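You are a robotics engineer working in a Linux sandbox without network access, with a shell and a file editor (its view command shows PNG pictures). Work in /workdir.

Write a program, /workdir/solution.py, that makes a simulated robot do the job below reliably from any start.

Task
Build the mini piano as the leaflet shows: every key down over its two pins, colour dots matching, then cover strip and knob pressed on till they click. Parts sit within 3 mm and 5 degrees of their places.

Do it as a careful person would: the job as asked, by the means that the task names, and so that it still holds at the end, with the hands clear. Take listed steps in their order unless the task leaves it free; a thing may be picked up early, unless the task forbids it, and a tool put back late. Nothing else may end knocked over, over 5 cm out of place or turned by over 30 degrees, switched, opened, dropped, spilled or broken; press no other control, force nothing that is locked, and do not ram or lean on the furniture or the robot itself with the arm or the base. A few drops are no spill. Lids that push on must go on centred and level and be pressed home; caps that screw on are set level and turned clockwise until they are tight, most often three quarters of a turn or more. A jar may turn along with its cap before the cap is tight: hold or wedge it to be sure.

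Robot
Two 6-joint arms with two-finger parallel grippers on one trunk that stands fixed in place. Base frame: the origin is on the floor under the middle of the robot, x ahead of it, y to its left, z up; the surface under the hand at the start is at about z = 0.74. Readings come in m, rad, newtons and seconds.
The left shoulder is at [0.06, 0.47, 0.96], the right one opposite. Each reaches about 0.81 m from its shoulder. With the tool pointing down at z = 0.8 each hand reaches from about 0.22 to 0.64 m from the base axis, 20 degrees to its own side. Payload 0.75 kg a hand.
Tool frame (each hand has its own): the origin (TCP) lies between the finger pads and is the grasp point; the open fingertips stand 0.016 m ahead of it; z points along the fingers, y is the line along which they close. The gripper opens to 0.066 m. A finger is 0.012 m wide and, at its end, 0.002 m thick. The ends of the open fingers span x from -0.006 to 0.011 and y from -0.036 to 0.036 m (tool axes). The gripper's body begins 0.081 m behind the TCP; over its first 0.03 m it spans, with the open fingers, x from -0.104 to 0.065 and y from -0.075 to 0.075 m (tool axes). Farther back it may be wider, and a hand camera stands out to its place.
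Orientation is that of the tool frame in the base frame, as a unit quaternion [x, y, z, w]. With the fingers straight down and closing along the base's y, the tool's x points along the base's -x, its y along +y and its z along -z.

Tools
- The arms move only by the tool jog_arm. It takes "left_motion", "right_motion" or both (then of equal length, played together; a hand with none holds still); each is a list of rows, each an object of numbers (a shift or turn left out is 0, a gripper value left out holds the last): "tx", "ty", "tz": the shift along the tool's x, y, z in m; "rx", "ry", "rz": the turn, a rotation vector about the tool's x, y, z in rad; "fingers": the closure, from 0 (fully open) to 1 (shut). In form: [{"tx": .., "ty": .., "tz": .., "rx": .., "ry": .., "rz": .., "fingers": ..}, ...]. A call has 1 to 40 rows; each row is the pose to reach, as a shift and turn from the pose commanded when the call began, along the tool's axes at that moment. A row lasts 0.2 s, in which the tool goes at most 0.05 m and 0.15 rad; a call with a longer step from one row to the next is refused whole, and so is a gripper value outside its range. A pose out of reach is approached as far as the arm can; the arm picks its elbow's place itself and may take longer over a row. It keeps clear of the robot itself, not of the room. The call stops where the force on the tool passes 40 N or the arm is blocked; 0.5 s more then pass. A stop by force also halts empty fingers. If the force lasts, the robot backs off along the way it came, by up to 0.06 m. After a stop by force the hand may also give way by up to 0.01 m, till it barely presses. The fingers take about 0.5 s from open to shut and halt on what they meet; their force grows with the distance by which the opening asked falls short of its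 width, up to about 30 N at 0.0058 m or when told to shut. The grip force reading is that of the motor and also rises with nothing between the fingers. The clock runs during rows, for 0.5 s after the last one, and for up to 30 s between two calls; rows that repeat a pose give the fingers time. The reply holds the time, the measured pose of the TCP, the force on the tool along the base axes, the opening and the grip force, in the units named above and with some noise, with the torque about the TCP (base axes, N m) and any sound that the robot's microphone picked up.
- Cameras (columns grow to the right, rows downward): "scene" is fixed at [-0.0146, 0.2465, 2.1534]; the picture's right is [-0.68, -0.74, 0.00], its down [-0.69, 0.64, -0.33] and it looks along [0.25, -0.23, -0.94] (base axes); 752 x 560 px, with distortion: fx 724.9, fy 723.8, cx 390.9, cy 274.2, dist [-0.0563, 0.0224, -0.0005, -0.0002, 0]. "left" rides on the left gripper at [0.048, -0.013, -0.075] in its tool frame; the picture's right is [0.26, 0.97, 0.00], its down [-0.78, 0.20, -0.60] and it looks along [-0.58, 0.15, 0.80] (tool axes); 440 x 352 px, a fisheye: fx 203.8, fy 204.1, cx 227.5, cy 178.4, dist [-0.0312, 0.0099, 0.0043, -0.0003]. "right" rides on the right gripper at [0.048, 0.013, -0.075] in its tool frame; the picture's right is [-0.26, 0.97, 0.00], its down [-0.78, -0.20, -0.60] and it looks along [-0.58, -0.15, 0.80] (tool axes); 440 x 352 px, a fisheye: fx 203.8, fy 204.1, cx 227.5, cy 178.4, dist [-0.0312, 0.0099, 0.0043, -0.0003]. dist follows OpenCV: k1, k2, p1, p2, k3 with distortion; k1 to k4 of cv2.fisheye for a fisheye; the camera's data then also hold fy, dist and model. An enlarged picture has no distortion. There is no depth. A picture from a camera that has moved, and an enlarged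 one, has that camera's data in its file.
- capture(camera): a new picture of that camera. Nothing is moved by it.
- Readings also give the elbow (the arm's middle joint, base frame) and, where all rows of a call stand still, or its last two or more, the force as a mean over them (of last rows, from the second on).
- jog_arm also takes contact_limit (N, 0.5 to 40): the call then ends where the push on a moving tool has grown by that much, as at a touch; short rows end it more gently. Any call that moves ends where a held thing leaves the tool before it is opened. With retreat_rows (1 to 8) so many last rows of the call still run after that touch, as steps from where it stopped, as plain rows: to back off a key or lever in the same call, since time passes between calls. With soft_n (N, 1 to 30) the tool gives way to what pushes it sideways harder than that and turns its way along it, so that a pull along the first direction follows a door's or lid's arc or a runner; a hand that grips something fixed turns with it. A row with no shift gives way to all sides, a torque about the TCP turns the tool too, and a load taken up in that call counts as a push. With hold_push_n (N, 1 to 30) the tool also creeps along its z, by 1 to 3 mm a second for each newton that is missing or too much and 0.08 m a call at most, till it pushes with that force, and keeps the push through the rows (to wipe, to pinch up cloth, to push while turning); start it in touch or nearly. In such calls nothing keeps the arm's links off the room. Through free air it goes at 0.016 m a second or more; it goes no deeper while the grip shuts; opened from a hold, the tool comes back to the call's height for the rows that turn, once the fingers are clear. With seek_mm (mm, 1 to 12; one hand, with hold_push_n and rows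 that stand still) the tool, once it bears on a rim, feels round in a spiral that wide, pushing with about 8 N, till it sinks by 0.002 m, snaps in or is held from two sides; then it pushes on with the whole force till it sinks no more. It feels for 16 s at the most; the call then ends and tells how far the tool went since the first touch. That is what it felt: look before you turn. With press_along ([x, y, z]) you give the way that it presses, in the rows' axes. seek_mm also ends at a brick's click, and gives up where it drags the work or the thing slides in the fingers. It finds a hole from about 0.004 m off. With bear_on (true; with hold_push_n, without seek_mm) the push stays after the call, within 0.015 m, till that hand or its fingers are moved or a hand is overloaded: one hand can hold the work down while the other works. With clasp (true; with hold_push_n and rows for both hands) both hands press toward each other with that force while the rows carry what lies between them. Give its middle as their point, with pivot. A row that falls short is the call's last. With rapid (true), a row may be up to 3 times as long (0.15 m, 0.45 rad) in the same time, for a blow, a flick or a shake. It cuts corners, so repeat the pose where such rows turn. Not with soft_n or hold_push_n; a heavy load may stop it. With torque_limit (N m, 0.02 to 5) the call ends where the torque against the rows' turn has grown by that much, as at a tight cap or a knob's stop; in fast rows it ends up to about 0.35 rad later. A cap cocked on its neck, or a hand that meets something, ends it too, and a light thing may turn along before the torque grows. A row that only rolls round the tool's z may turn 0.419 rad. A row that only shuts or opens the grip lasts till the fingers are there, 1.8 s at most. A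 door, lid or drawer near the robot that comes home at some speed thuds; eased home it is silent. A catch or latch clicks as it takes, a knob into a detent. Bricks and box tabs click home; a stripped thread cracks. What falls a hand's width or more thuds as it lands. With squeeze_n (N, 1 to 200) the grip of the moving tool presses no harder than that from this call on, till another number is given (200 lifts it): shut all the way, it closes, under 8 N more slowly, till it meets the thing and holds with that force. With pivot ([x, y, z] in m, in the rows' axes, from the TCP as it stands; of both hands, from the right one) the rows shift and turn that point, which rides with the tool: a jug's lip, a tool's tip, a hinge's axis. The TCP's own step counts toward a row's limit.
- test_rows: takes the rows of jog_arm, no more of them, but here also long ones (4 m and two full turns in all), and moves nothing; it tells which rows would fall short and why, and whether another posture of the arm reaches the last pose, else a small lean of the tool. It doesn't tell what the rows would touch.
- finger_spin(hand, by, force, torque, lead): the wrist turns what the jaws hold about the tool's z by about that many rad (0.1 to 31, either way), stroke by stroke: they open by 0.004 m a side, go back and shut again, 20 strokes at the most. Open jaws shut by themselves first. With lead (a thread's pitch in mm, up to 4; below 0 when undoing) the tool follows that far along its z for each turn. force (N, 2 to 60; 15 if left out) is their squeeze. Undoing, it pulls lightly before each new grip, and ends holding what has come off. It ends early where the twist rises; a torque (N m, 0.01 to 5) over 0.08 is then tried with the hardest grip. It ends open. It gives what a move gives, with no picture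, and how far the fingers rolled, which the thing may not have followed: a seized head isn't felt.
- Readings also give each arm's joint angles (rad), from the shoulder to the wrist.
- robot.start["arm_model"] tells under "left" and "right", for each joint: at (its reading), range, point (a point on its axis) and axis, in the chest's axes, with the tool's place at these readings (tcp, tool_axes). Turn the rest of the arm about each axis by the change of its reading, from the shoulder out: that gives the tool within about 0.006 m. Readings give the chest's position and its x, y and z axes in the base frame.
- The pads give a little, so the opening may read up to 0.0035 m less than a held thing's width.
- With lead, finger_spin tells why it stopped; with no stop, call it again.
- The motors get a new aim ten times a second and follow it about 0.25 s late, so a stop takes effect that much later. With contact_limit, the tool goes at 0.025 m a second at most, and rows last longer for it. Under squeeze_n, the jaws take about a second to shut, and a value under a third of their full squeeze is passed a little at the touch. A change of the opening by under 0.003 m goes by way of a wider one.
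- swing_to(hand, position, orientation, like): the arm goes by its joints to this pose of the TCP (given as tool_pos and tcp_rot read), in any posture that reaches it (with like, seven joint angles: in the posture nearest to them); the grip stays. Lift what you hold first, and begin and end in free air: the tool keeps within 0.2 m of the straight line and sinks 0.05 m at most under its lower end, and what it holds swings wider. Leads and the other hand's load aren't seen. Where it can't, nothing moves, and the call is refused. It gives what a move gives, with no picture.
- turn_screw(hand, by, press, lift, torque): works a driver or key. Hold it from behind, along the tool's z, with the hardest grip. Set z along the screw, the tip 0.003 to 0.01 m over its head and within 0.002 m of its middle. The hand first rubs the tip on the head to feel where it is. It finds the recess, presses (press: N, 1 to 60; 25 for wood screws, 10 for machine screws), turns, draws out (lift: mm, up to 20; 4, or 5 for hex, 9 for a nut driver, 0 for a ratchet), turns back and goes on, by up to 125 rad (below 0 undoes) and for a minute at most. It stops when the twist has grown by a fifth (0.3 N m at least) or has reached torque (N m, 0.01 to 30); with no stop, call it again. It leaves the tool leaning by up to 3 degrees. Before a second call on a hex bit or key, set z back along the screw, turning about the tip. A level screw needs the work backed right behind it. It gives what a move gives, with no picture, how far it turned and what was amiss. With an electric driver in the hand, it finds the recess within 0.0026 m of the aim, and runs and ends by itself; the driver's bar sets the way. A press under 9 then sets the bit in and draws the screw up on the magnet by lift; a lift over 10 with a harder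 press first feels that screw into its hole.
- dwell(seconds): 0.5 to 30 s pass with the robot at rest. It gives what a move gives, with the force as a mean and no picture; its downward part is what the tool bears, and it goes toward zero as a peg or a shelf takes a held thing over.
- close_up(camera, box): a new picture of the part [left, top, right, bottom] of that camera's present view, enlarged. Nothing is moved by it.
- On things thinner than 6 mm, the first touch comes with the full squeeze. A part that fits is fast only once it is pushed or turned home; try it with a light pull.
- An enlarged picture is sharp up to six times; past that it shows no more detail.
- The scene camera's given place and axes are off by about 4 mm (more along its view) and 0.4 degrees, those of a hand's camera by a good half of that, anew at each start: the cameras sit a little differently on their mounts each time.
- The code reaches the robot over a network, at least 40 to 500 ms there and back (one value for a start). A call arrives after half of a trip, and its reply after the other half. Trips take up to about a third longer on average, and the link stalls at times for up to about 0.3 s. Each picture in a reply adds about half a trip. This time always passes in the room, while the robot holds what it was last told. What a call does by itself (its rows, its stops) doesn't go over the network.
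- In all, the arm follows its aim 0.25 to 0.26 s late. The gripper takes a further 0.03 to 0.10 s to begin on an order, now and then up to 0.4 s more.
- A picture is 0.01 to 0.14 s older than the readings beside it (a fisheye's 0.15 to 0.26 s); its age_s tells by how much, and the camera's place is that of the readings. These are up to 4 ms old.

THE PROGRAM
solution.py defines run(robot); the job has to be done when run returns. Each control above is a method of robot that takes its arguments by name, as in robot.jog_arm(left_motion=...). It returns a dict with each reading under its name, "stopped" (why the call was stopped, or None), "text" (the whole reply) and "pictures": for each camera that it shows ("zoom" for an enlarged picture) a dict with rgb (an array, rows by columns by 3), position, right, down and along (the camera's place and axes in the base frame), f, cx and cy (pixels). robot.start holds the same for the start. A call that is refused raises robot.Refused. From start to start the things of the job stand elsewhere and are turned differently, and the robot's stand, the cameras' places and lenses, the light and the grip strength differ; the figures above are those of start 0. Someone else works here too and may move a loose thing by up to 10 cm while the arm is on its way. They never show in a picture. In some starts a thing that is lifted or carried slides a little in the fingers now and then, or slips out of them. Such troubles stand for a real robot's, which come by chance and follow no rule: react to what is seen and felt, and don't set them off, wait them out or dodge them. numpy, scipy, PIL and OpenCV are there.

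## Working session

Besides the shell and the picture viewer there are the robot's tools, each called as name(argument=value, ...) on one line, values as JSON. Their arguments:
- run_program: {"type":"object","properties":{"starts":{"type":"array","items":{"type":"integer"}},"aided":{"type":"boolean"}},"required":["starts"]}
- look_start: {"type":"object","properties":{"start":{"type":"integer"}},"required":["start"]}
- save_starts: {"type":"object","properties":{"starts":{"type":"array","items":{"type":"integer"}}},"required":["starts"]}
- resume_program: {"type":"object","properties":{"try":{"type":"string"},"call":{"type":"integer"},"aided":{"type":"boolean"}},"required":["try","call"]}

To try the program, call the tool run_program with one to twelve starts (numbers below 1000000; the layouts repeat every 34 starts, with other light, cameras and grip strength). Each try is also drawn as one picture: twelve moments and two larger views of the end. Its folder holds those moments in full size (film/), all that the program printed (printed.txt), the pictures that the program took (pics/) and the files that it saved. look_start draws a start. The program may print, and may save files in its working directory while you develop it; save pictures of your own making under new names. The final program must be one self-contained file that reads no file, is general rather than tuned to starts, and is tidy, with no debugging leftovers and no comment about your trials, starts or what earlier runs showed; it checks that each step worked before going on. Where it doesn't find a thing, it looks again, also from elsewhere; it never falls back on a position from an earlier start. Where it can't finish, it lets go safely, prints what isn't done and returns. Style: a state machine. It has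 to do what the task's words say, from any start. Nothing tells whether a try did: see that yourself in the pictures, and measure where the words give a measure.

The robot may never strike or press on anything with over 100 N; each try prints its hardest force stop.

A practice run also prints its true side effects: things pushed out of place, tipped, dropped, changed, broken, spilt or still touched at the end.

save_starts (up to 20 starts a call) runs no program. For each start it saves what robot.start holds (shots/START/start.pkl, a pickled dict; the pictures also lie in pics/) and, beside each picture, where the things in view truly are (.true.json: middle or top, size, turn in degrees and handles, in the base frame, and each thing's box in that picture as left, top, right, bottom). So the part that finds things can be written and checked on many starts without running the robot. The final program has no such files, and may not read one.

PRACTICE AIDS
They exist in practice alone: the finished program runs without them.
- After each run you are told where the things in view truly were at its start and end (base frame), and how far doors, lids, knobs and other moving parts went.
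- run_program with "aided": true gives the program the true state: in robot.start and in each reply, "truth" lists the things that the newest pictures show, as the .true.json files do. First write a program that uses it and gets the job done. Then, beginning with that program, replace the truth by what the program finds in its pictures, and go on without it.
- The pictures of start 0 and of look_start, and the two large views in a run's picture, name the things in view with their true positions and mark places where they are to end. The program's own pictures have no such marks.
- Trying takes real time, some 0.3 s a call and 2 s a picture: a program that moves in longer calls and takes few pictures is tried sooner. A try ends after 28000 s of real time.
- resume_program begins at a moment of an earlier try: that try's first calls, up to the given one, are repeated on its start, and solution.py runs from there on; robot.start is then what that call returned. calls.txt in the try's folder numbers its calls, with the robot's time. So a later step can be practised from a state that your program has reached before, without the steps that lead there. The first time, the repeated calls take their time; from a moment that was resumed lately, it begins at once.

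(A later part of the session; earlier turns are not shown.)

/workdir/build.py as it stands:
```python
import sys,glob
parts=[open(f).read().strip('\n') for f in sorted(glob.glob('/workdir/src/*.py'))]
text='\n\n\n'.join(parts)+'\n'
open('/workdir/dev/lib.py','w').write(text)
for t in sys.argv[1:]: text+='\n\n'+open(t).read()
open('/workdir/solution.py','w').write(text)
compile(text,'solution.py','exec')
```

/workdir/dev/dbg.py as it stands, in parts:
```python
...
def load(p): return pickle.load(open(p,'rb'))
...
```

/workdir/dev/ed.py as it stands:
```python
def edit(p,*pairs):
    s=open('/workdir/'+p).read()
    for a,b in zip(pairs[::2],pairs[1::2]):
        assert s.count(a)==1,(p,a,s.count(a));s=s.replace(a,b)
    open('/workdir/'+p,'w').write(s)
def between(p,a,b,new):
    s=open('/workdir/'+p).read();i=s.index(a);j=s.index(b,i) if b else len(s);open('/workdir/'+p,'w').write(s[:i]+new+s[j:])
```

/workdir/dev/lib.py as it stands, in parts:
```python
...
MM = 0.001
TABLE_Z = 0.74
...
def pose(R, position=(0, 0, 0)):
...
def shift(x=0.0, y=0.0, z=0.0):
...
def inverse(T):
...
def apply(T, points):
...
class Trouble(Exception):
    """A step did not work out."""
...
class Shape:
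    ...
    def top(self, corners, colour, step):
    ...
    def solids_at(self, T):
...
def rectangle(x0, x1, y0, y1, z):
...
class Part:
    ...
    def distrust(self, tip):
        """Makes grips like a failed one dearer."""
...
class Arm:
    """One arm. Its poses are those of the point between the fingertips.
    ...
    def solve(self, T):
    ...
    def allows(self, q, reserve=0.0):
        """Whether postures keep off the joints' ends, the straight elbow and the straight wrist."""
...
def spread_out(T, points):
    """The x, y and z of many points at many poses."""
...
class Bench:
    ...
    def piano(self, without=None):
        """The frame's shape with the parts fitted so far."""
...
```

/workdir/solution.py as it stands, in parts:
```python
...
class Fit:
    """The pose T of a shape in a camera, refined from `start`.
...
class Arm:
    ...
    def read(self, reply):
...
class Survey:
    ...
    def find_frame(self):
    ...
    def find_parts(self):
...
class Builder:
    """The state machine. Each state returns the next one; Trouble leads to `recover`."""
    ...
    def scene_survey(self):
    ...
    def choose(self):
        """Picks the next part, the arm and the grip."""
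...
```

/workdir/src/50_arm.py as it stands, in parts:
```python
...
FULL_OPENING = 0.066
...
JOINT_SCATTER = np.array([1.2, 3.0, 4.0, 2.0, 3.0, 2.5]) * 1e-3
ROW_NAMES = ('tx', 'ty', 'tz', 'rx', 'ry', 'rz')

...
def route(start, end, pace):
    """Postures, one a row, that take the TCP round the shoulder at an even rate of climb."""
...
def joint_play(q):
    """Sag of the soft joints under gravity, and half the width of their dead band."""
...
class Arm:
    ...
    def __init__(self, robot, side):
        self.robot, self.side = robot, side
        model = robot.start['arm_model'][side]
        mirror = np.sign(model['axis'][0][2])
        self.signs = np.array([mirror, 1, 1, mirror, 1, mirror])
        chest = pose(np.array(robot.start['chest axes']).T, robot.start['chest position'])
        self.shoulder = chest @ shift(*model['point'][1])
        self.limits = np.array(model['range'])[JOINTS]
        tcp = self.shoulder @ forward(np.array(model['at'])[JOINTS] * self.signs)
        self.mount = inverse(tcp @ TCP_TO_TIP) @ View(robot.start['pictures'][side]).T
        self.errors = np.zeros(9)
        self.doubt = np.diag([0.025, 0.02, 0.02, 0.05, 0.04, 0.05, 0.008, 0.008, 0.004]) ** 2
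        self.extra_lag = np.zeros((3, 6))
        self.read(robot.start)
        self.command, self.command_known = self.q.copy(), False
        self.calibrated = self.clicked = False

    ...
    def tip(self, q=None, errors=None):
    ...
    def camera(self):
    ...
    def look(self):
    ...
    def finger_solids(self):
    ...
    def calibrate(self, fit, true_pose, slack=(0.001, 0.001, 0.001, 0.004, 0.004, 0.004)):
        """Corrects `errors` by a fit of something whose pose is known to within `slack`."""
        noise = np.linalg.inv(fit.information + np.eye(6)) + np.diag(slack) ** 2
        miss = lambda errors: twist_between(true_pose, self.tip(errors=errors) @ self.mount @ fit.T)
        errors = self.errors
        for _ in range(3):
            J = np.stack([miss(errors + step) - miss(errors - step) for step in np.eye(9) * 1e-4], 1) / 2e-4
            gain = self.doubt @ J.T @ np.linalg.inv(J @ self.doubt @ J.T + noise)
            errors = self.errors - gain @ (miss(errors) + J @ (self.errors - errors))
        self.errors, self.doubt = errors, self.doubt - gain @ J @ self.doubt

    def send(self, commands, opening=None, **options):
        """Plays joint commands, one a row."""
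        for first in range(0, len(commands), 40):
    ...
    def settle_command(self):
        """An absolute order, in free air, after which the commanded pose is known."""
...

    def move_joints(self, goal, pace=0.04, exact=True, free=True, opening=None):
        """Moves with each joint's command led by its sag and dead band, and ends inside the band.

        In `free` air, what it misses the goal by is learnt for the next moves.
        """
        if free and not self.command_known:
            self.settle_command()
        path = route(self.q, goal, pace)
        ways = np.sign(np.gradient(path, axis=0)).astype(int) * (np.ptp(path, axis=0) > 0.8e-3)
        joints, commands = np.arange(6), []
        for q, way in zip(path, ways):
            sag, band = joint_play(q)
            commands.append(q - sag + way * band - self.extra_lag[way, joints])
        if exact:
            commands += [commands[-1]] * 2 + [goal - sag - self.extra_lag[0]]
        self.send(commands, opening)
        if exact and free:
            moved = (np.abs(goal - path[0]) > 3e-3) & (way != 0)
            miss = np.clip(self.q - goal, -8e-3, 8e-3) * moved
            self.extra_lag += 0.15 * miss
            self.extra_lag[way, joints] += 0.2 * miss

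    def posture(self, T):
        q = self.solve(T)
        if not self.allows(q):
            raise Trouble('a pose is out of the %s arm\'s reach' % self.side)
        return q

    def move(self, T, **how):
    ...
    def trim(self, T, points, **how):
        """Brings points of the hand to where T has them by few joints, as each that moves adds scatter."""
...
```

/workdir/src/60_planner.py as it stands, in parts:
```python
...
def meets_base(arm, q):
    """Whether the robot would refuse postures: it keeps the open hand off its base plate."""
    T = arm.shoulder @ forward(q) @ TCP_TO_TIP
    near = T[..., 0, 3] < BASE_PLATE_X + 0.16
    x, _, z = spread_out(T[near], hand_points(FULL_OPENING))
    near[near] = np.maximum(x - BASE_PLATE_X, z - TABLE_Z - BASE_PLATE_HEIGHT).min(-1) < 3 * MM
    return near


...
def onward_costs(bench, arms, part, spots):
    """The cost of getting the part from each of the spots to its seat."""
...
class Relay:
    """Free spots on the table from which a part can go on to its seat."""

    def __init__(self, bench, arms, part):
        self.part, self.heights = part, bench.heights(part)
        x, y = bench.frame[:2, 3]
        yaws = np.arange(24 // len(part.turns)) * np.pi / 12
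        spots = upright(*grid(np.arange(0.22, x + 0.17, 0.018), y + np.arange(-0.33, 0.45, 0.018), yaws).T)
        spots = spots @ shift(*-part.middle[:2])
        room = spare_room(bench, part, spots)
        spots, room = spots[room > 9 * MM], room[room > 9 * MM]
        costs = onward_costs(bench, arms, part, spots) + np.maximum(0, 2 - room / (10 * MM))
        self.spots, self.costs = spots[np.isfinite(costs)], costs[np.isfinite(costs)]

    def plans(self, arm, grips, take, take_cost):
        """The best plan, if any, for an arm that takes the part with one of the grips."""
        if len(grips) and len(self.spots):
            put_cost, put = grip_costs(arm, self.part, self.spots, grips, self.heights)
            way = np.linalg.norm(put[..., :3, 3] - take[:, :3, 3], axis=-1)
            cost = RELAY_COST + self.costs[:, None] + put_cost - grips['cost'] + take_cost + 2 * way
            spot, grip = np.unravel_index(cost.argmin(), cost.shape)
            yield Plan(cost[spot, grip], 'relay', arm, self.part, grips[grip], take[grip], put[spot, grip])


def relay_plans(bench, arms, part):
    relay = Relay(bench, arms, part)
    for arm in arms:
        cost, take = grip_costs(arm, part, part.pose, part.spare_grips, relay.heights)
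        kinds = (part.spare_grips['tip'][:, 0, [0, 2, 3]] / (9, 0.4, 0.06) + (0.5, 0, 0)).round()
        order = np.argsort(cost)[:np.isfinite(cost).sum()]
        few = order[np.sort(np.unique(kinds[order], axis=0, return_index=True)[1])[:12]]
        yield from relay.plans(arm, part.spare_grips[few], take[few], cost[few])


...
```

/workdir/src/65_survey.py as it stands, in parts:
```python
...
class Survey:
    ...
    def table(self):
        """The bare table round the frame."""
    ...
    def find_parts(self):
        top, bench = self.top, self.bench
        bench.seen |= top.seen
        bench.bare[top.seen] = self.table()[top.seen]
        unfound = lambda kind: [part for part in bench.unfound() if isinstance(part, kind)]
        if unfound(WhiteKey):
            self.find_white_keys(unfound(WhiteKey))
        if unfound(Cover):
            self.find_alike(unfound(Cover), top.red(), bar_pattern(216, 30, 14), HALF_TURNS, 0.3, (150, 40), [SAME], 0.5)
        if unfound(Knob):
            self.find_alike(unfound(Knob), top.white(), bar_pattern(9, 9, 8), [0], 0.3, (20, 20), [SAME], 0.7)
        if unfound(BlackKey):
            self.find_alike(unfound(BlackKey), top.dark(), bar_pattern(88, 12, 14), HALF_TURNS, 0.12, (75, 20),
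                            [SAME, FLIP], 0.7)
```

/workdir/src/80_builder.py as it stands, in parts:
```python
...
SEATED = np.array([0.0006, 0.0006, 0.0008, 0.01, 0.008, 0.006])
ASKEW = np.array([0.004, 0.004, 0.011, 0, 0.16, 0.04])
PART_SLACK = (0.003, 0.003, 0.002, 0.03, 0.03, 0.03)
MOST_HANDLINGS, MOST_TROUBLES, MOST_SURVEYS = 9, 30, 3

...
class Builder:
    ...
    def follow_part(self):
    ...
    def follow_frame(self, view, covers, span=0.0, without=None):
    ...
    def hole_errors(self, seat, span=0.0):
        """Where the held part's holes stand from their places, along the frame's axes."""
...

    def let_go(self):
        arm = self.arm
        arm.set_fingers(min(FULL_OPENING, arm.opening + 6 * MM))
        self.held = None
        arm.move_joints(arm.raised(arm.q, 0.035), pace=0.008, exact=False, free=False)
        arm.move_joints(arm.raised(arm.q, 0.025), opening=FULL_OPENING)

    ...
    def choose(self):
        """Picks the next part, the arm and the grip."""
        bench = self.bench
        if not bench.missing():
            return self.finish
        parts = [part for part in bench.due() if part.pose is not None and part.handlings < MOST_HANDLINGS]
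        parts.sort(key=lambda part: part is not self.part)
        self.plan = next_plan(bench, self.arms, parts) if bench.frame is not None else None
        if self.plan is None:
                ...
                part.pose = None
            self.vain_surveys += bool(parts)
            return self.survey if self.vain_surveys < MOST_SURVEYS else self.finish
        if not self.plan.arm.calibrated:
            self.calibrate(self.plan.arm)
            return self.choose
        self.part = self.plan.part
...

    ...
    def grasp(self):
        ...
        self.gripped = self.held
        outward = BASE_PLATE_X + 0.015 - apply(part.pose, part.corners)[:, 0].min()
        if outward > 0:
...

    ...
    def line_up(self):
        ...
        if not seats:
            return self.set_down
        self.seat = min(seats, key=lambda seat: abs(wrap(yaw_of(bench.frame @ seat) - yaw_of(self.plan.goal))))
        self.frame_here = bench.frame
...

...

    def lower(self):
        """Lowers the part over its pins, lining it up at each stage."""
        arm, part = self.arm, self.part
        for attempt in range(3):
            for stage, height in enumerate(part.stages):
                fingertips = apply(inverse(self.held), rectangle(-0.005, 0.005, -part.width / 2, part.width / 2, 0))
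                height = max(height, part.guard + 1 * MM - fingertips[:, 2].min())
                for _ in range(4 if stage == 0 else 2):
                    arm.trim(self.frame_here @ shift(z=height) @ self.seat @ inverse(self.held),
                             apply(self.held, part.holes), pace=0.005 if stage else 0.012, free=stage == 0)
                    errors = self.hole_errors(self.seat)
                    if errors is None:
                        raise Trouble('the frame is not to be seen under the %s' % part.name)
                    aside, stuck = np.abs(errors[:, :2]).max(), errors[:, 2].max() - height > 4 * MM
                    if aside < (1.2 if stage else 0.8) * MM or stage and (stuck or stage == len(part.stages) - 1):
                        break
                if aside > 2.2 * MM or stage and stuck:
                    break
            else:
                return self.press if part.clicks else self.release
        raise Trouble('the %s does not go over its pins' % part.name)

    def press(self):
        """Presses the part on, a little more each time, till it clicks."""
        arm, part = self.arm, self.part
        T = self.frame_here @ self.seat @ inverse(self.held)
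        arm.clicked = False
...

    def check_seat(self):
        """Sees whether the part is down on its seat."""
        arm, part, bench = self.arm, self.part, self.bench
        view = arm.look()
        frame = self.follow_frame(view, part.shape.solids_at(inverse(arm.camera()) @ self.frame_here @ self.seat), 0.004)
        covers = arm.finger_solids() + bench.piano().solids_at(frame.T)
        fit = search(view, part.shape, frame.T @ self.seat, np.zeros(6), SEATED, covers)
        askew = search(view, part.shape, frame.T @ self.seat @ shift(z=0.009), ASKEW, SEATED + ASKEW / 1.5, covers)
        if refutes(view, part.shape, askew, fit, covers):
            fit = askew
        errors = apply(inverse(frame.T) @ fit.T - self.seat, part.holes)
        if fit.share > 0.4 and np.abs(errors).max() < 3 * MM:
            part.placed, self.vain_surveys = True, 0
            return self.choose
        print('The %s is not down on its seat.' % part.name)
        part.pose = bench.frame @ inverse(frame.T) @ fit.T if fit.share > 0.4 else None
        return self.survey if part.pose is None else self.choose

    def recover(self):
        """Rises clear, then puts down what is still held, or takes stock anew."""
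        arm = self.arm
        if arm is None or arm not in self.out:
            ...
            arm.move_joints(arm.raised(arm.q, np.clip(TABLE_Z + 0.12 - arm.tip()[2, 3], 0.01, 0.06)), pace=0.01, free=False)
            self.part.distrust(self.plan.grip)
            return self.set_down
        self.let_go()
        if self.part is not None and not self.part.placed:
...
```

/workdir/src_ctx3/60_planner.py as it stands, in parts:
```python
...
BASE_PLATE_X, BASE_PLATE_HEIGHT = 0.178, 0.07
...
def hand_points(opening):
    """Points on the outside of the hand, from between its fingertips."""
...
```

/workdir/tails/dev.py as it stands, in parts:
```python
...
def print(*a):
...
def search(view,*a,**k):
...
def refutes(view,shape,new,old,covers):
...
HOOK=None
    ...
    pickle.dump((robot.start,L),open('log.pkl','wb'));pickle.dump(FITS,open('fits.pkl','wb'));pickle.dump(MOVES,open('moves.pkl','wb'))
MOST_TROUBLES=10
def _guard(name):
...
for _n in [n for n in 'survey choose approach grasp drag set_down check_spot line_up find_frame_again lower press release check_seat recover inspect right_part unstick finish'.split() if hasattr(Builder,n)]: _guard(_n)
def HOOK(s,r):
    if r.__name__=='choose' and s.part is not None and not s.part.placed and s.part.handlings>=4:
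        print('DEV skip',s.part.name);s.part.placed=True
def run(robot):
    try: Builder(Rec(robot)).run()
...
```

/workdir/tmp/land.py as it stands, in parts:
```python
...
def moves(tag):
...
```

```bash
cd /workdir && cp -r src src_ctx5 && cat tmp/body.py | head -40; cat tmp/plan1.py; cat dev/layouts.py
```

```text
import sys,re; sys.path.insert(0,'/workdir/dev')
from layouts import *
for tag in sys.argv[1:]:
    d,st,log=load_run(tag);R=Fake(st);A={s:Arm(R,s) for s in ('left','right')};C={}
    for i,(n,k,r) in enumerate(log):
        if n=='swing_to': a=A[k['hand']];C[a.side]=inverse(a.shoulder)@pose(Rotation.from_quat(k['orientation']).as_matrix(),k['position']);a.read(r)
        if n=='jog_arm':
            s=[s for s in A if s+'_motion' in k][0];a=A[s]
            Ts=np.array([nudge(C[s],np.array([w[x] for x in ROW_NAMES])) for w in k[s+'_motion']]);C[s]=Ts[-1];a.read(r)
            if 'short by' in r['text']:
                m=re.search(r'row (\d+) \(.*short by (\S+) m',r['text']);T=a.shoulder@Ts[int(m[1])-1]@TCP_TO_TIP;P=apply(T,hand_points(FULL_OPENING));c=np.maximum(P[:,0]-BASE_PLATE_X,P[:,2]-TABLE_Z-BASE_PLATE_HEIGHT)
                print(tag,i,s,'row',m[1],'of',len(Ts),m[2],'tip',T[:3,3]*1e3,'x',T[:3,0]*10,'z',T[:3,2]*10,'q',backward(Ts[int(m[1])-1]),'room %.0f'%(c.min()*1e3),hand_points(FULL_OPENING)[c.argmin()]*1e3,P[c.argmin()]*1e3)
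                C[s]=forward(a.q)
import sys,time; sys.path.insert(0,'/workdir/dev')
from layouts import *
for s in map(int,sys.argv[1:]):
    B=bench_of(s);R=Fake(load('shots/%d/start.pkl'%s));arms=[Arm(R,'right'),Arm(R,'left')];out=[];t0=time.time();n=0
    for p in B.parts:
        if p.pose is None: p.placed=True
    while B.missing():
        due=[p for p in B.due() if p.handlings<5];due.sort(key=lambda p:-p.handlings)
        P=next_plan(B,arms,due) if due else None
        if P is None: out.append('STUCK '+B.due()[0].name);B.due()[0].placed=True;continue
        p=P.part;p.handlings+=1;c=P.grip[:3,1];n+=1
        if P.way!='seat' or P.cost>2.5 or P.arm.side=='left': out.append('%s%s:%s%.0f%s'%(P.arm.side[0].upper(),P.way[0],p.name[:3],P.cost,'/%.1f,%.1f'%(abs(c[2]),abs(c[0])) if abs(c[1])<.999 and P.way!='drag' else ''))
        if P.way=='seat': p.placed=True
        else: p.pose=P.goal
    print(s,n,'%.0fs'%(time.time()-t0),' '.join(out),flush=True)
import resource; print('mem',resource.getrusage(0).ru_maxrss/1e3)
import json
from dbg import *
exec(open('/workdir/tails/aid.py').read().split('FITS')[0])
def things(s):
    tr=[]
    for cam in ('scene','left','right'):
        for t in json.load(open('/workdir/shots/%d/pics/000_%s.true.json'%(s,cam)))['things']:
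            if not any(t['name']==u['name'] and t['centre']==u['centre'] for u in tr): tr.append(t)
    return tr
def bench_of(s):
    tr=things(s);B=Bench();f=[t for t in tr if 'frame' in t['name']]
    if f: B.frame=truth_pose(f[0])
    else:
        st=load('/workdir/shots/%d/start.pkl'%s);v=View(st['pictures']['scene']);red=TopView(v,v.T,.046);red=red.red()
        k=(stamp([(-78,78,81,126),(-78,78,-126,-111),(72,80,-110,80)],0));sc=cv2.filter2D(red,-1,k)
        c=max([(x,y) for x in (.363,.413,.463) for y in (-.082,-.132,-.182,-.232)],key=lambda c:grown(sc,.008)[cells(*np.array(c))]);B.frame=upright(c[0]+.0565,c[1]-.015,0)
    bl=sorted([t for t in tr if t['name'].startswith('black')],key=lambda t:-t['centre'][1])
    for p in B.parts:
        m=[bl.pop(0)] if p.step==0 and bl else [t for t in tr if t['name'].split('-')[0].replace('volume ','').split()[0]==p.name.split()[0] and p.step]
        p.pose=truth_pose(m[0]) if m else None
    cx,cy=B.frame[:2,3]-(.0565,-.015);X,Y=np.moveaxis(MAP_XY,-1,0)
    B.fixed=np.maximum(B.fixed,(Y<cy-.55)*1.);B.fixed=np.maximum(B.fixed,np.clip((X-cx-.225)*1.6,0,.26)*(abs(Y-cy)<.24))
    B.bare=(B.fixed==0)&(Y<.3)
    return B
class Fake:
    def __init__(s,st): s.start=st
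```

```bash
cd /workdir && cat > /tmp/e1.py <<'EOF'
import sys; sys.path.insert(0,'/workdir/dev')
from ed import *
edit('src/50_arm.py',
"        self.extra_lag = np.zeros((3, 6))\n", "        self.extra_lag, self.stall = np.zeros((3, 6)), np.zeros(6)\n",
"ROW_NAMES =", "MOST_STALL = 0.016\nROW_NAMES =")
between('src/50_arm.py', "    def move_joints(", "    def posture(", '''    def move_joints(self, goal, pace=0.04, exact=True, free=True, insist=False, opening=None):
        """Moves with each joint's command led by its sag and dead band, and ends inside the band.

        In `free` air, what it misses the goal by is learnt for the next moves.
        To `insist` is to lead a joint further by what it has just stalled short.
        """
        if free and not self.command_known:
            self.settle_command()
        path = route(self.q, goal, pace)
        ways = np.sign(np.gradient(path, axis=0)).astype(int) * (np.ptp(path, axis=0) > 0.8e-3)
        lead = insist * self.stall * (np.sign(self.stall) == ways[-1]) * np.exp(-np.abs(goal - self.q) / 0.06)
        joints, commands = np.arange(6), []
        for q, way in zip(path, ways):
            sag, band = joint_play(q)
            commands.append(q - sag + way * band - self.extra_lag[way, joints] + lead)
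        if exact:
            commands += [commands[-1]] * 2 + [goal - sag - self.extra_lag[0]]
        self.send(commands, opening)
        short = (goal - self.q) * way
        stall = way * np.clip(np.abs(lead) + np.maximum(0.35 * short, short - 2.5e-3), 0, MOST_STALL)
        self.stall = np.where(way == 0, self.stall, stall)
        if exact and free:
            moved = (np.abs(goal - path[0]) > 3e-3) & (way != 0)
            miss = np.clip(self.q - goal - lead, -8e-3, 8e-3) * moved
            self.extra_lag += 0.15 * miss
            self.extra_lag[way, joints] += 0.2 * miss

''')
edit('src/60_planner.py',
"""    x, _, z = spread_out(T[near], hand_points(FULL_OPENING))
    near[near] = np.maximum(x - BASE_PLATE_X, z - TABLE_Z - BASE_PLATE_HEIGHT).min(-1) < 3 * MM
""", """    points = hand_points(FULL_OPENING)
    x, _, z = spread_out(T[near], points)
    needed = np.where(points[:, 0] < -0.1, 31 * MM, 3 * MM)
    near[near] = np.any(np.maximum(x - BASE_PLATE_X, z - TABLE_Z - BASE_PLATE_HEIGHT) < needed, -1)
""",
'''    """Free spots on the table from which a part can go on to its seat."""

    def __init__(self, bench, arms, part):''', '''    """Free spots on the table from which a part can go on to its seat for less than `most_cost`."""

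    def __init__(self, bench, arms, part, most_cost=np.inf):''',
"""        costs = onward_costs(bench, arms, part, spots) + np.maximum(0, 2 - room / (10 * MM))
        self.spots, self.costs = spots[np.isfinite(costs)], costs[np.isfinite(costs)]
""", """        costs = onward_costs(bench, arms, part, spots)
        worthwhile = costs < most_cost
        self.spots, self.costs = spots[worthwhile], (costs + np.maximum(0, 2 - room / (10 * MM)))[worthwhile]
""",
"    relay = Relay(bench, arms, part)\n", "    relay = Relay(bench, arms, part, onward_costs(bench, arms, part, part.pose[None])[0] - 1)\n")
edit('src/65_survey.py',
"""        bench.seen |= top.seen
        bench.bare[top.seen] = self.table()[top.seen]
""", """        if self.enlarge:
            bench.seen |= top.seen
            bench.bare[top.seen] = self.table()[top.seen]
        else:
            bench.bare |= self.table() & top.seen & ~bench.seen
""")
edit('src/80_builder.py',
"MOST_HANDLINGS, MOST_TROUBLES, MOST_SURVEYS = 9, 30, 3", "MOST_HANDLINGS, MOST_TROUBLES, MOST_SURVEYS, MOST_TRIMS = 9, 30, 3, 24",
"""        for _ in range(3):
            arm.move(self.part_here @ plan.grip, pace=0.006, free=False)
            self.follow_part()
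            off = (inverse(self.part_here) @ arm.tip() - plan.grip)[:3, 3]
            if np.all(np.abs(off) < (3 * MM, 2.5 * MM, 1.3 * MM)):
                break
        if off[2] > 3.5 * MM:
""", """        for tries in range(6):
            arm.move(self.part_here @ plan.grip, pace=0.006, free=False, insist=True)
            self.follow_part()
            off = (inverse(self.part_here) @ arm.tip() - plan.grip)[:3, 3]
            if np.all(np.abs(off) < (np.array([3, 2.5, 1.3]) + 0.2 * tries) * MM):
                break
        if not -3 * MM < off[2] < 3.5 * MM:
""",
"outward = BASE_PLATE_X + 0.015 - apply(part.pose, part.corners)[:, 0].min()", "outward = BASE_PLATE_X + 0.015 - apply(self.part_here, part.corners)[:, 0].min()",
"""            self.part.distrust(self.plan.grip)
            return self.set_down
""", """            return self.set_down
""",
"""            return self.survey
        if self.held is not None and arm.opening""", """            return self.survey
        if self.plan is not None:
            self.plan.part.distrust(self.plan.grip)
        if self.held is not None and arm.opening""")
between('src/80_builder.py', "    def lower(self):", "    def press(self):", '''    def lower(self):
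        """Lowers the part over its pins, lining it up at each stage; where it catches, it goes back a stage."""
        arm, part = self.arm, self.part
        stage = tries = 0
        for _ in range(MOST_TRIMS):
            gripped = self.gripped
            fingertips = apply(inverse(self.held), rectangle(-0.005, 0.005, -part.width / 2, part.width / 2, 0))
            lowest = max(part.stages[-1], part.guard + 1 * MM - fingertips[:, 2].min())
            height = max(part.stages[stage], lowest)
            arm.trim(self.frame_here @ shift(z=height) @ self.seat @ inverse(self.held), apply(self.held, part.holes),
                     pace=0.005 if stage else 0.012, free=stage == 0, insist=True)
            errors = self.hole_errors(self.seat)
            if errors is None:
                raise Trouble('the frame is not to be seen under the %s' % part.name)
            aside, down = np.abs(errors[:, :2]).max(), stage == 0 or errors[:, 2].max() < height + 3 * MM
            if down and aside < (PIN_PLAY if height < ON_PINS else (0.75 + 0.15 * tries) * MM):
                if stage and height < lowest + 2 * MM:
                    return self.press if part.clicks else self.release
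                stage, tries = stage + 1, 0
            elif stage and (aside > PIN_PLAY or tries > 2 or self.gripped is not gripped):
                stage, tries = stage - 1, 0
            else:
                tries += 1
        raise Trouble('the %s does not go over its pins' % part.name)

''')
edit('src/80_builder.py', "PART_SLACK =", "PIN_PLAY, ON_PINS = 2.2 * MM, 10 * MM\nPART_SLACK =")
between('src/80_builder.py', "    def check_seat(self):", "    def recover(self):", '''    def check_seat(self):
        """Sees whether the part is down on its seat; in doubt, also from the side."""
        arm, part = self.arm, self.part
        part.pose = None
        for aside in (0, 0.16, -0.32):
            if aside:
                arm.move_joints(arm.q + (aside * np.sign(arm.shoulder[1, 3]), 0, 0, 0, 0, 0))
            fitted = self.fitted_pose(0.008 if aside else 0.004)
            if fitted is not None and np.all(np.abs(apply(fitted - self.seat, part.holes)) < SEAT_PLAY):
                part.placed, self.vain_surveys = True, 0
                return self.choose
            if fitted is not None:
                part.pose, self.part_here = self.bench.frame @ fitted, self.frame_here @ fitted
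        print('The %s is not down on its seat.' % part.name)
        part.handlings += 1
        if part.pose is None or part.handlings > MOST_HANDLINGS:
            part.pose = None
            return self.survey
        return self.grasp

''')
edit('src/80_builder.py', "PIN_PLAY, ON_PINS = 2.2 * MM, 10 * MM\n", "PIN_PLAY, ON_PINS, SEAT_PLAY = 2.2 * MM, 10 * MM, np.array([3, 3, 6]) * MM\n",
"    def let_go(self):", '''    def fitted_pose(self, span):
        """The pose in the frame of the part just fitted: on its seat, unless it plainly stands askew."""
        shape, view = self.part.shape, self.arm.look()
        frame = self.follow_frame(view, shape.solids_at(inverse(self.arm.camera()) @ self.frame_here @ self.seat), span)
        covers = self.arm.finger_solids() + self.bench.piano().solids_at(frame.T)
        fit = search(view, shape, frame.T @ self.seat, np.zeros(6), SEATED, covers)
        askew = search(view, shape, frame.T @ self.seat @ shift(z=0.009), ASKEW, SEATED + ASKEW / 1.5, covers)
        fit = askew if refutes(view, shape, askew, fit, covers) else fit
        return inverse(frame.T) @ fit.T if min(fit.share, frame.share) > 0.4 else None

    def let_go(self):''')
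EOF
python3 /tmp/e1.py && python3 build.py tails/dev.py && export OMP_NUM_THREADS=1 && (time python3 tmp/plan1.py 0 3 7 22 28 > /tmp/p1.txt & python3 tmp/plan1.py 6 17 24 26 12 > /tmp/p2.txt; wait; cat /tmp/p1.txt /tmp/p2.txt)
```

```text
0 19 7s Lr:yel4 Lr:gre3 Lr:pur3 Rr:cov5/0.2,0.0
3 21 9s Ls:bla2 Lr:bla5 Lr:bla7/0.3,0.0 Ls:red1 Lr:yel4 Lr:gre4 Lr:blu3 Lr:pur4
7 20 6s Ls:bla3 Lr:bla4 Rr:bla8/0.4,0.0 Ls:red1 Lr:yel4 Lr:gre4 Lr:pur4
22 19 5s Ls:bla0 Ls:bla1 Lr:bla5 Ls:red0 Ls:yel0 Lr:gre3 Lr:pur3 Rd:cov6
28 20 6s Lr:bla4 Lr:bla4 Ls:red3 Lr:yel4 Lr:gre3 Lr:pur4
mem 215.004
6 21 11s Lr:bla4 Lr:bla4 Rr:bla5/0.3,0.0 Lr:yel8/0.4,0.0 Lr:gre3 Lr:pur4
17 21 9s Ls:bla2 Lr:bla4 Lr:bla7/0.4,0.0 Ls:red1 Lr:yel7/0.3,0.0 Lr:gre4 Lr:blu4 Lr:pur4
24 22 8s Ls:bla2 Lr:bla4 Lr:bla4 Ls:red1 Lr:yel4 Lr:gre3 Lr:blu4/0.1,0.0 Lr:pur3 Rd:cov6
26 21 8s Ls:bla2 Lr:bla4 Lr:bla4 Ls:red1 Rr:ora4/0.1,0.0 Lr:yel8/0.4,0.0 Lr:gre4 Lr:pur4
12 22 8s Lr:bla6/0.3,0.0 Lr:bla4 Rr:bla7/0.4,0.0 Ls:red1 Lr:yel4 Lr:gre4 Lr:blu3 Lr:pur4
mem 229.816
real	0m37.122s
user	0m34.377s
sys	0m1.572s
```

```bash
cd /workdir && python3 - <<'EOF'
import sys; sys.path.insert(0,'/workdir/dev')
from ed import *
between('tails/dev.py',"def HOOK(s,r):","def run(robot):","")
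edit('tails/dev.py',"MOST_TROUBLES=10","MOST_TROUBLES=12")
EOF
python3 build.py tails/dev.py && export OMP_NUM_THREADS=1 && python3 tmp/smoke.py 019_start4 200; grep -c CRASH tmp/smoke/trace.txt; grep -E '##|->' tmp/smoke/trace.txt | cut -c1-80 | head -40
```

```text
Trouble in survey: the right hand does not see the frame
smoke done
0
[60] 62s  cal 0.89 [  5.3   1.3  -2.9 -17.2 -10.5  66.1] -> [ 0.1  0.  -0.1 -0.1
[71] 120s ## Trouble in survey: the right hand does not see the frame
[74] 128s -> survey
[107] 139s  cal 0.91 [ 3.   1.6 -0.5  8.5  4.7  3.7] -> [ 1.4  0.1 -0.5  4.5  2.
[109] 143s  cal 0.86 [ 0.8  0.1 -0.9  3.2  1.8  0.1] -> [ 0.5  0.  -0.6  2.3  1.
[111] 146s  cal 0.83 [ 0.1 -0.3 -1.1  0.8  1.5  0. ] -> [ 0.1 -0.2 -0.8  0.6  1.
[113] 150s  cal 0.82 [ 0.4 -0.1 -1.  -2.5  1.7  1. ] -> [ 0.3 -0.  -0.8 -2.2  1.
[129] 226s  cal 0.88 [  6.5   0.2   0.9 -19.1   6.3  24.5] -> [ 0.  -0.  -0.  -0
[131] 226s  cal 0.88 [ 0.  -0.  -0.   0.   0.   0.1] -> [ 0. -0. -0.  0.  0.  0.
[133] 226s  cal 0.88 [ 0.  -0.  -0.   0.1  0.4  0.1] -> [ 0.  -0.  -0.   0.1  0.
[135] 226s  cal 0.88 [ 0.  -0.  -0.  -0.   0.6  0. ] -> [ 0.  -0.  -0.  -0.   0.
[146] 226s -> choose
[146] 226s ## black key: right arm, seat
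[146] 226s -> approach cost 0.1 grip [-45.    0.    9.6] z [ 1.2 -0.  -9.9] x 1.
[149] 190s -> survey
```

```bash
cd /workdir && cat > tmp/smoke2.py <<'EOF'
# calls every state once on replayed replies, with fits forced good or bad; only looks for crashes
import sys,os,pickle,glob,importlib.util,numpy as np,cv2,traceback
d=sorted(glob.glob('/workdir/runs/019_start4'))[0];st,log=pickle.load(open(d+'/log.pkl','rb'))
os.chdir('/workdir/tmp/smoke')
sp=importlib.util.spec_from_file_location('S','/workdir/solution.py');S=importlib.util.module_from_spec(sp);sp.loader.exec_module(S)
class R:
    class Refused(Exception): pass
    start=st;i=0
    def __getattr__(s,name):
        def f(**k):
            key=lambda n,k:(n,k.get('camera'),k.get('hand'),'left_motion' in k)
            order=list(range(s.i,len(log)))+list(range(s.i))
            j=next((j for j in order if key(log[j][0],log[j][1])==key(name,k)),s.i)
            r=dict(log[j][2])
            if r.get('pictures'): r['pictures']={c:{**p,'rgb':cv2.imdecode(p['rgb'],1)} for c,p in r['pictures'].items()}
            return r
        return f
r=R();B=S.Builder(r);B.scene_survey().find_frame() or sys.exit('no frame');B.scene_survey().find_parts()
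for a in B.arms: a.calibrated=True
F=S.Fit.__init__
for good in (True,False):
  def init(s,*a,**k):
    F(s,*a,**k);s.share=.9 if good else .1
  S.Fit.__init__=init
  for name in sys.argv[1:]:
    r.i=66
    P=B.bench.parts[0];P.placed=False;P.handlings=0;P.pose=P.pose if P.pose is not None else keep;keep=P.pose
    B.choose();B.arm=B.plan.arm;B.out=[B.arm];B.arm.read(log[66][2] if 'right_joint angles' in log[66][2] else log[67][2])
    B.held=B.gripped=S.inverse(B.plan.grip);B.part_here=B.part.pose;B.frame_here=B.bench.frame;B.seat=B.part.seat
    try: x=getattr(B,name)();print(good,name,'->',x and x.__name__)
    except S.Trouble as e: print(good,name,'Trouble',e)
    except Exception: traceback.print_exc()
EOF
OMP_NUM_THREADS=1 timeout 550 python3 tmp/smoke2.py grasp drag set_down check_spot line_up find_frame_again lower press release check_seat recover finish 2>&1 | cut -c1-150
```

```text
True grasp Trouble the fingers do not get down round the black key
True drag Trouble a pose is out of the right arm's reach
True set_down -> check_spot
True check_spot -> choose
True line_up -> set_down
True find_frame_again -> line_up
True lower Trouble a pose is out of the right arm's reach
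True press Trouble a pose is out of the right arm's reach
True release -> check_seat
True check_seat -> choose
True recover -> set_down
True finish -> None
False grasp Trouble the black key is not under the hand
False drag Trouble the black key is not under the hand
False set_down Trouble the black key is not to be seen in the fingers
False check_spot -> survey
False line_up -> set_down
False find_frame_again -> set_down
False lower Trouble a pose is out of the right arm's reach
False press Trouble a pose is out of the right arm's reach
False release -> check_seat
The black key is not down on its seat.
False check_seat -> survey
False recover -> set_down
False finish -> None
```

```bash
cd /workdir && python3 - <<'EOF'
import sys; sys.path.insert(0,'/workdir/dev')
from ed import *
edit('tmp/smoke2.py',"F=S.Fit.__init__","S.Arm.posture=lambda s,T:s.solve(T) if s.allows(s.solve(T)) else s.q+.01\nF=S.Fit.__init__")
EOF
OMP_NUM_THREADS=1 timeout 550 python3 tmp/smoke2.py drag lower press 2>&1 | cut -c1-150
```

```text
True drag -> check_spot
True lower Trouble the black key does not go over its pins
True press Trouble the black key does not click
False drag Trouble the black key is not under the hand
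False lower Trouble the black key is not to be seen in the fingers
False press Trouble the black key does not click
```

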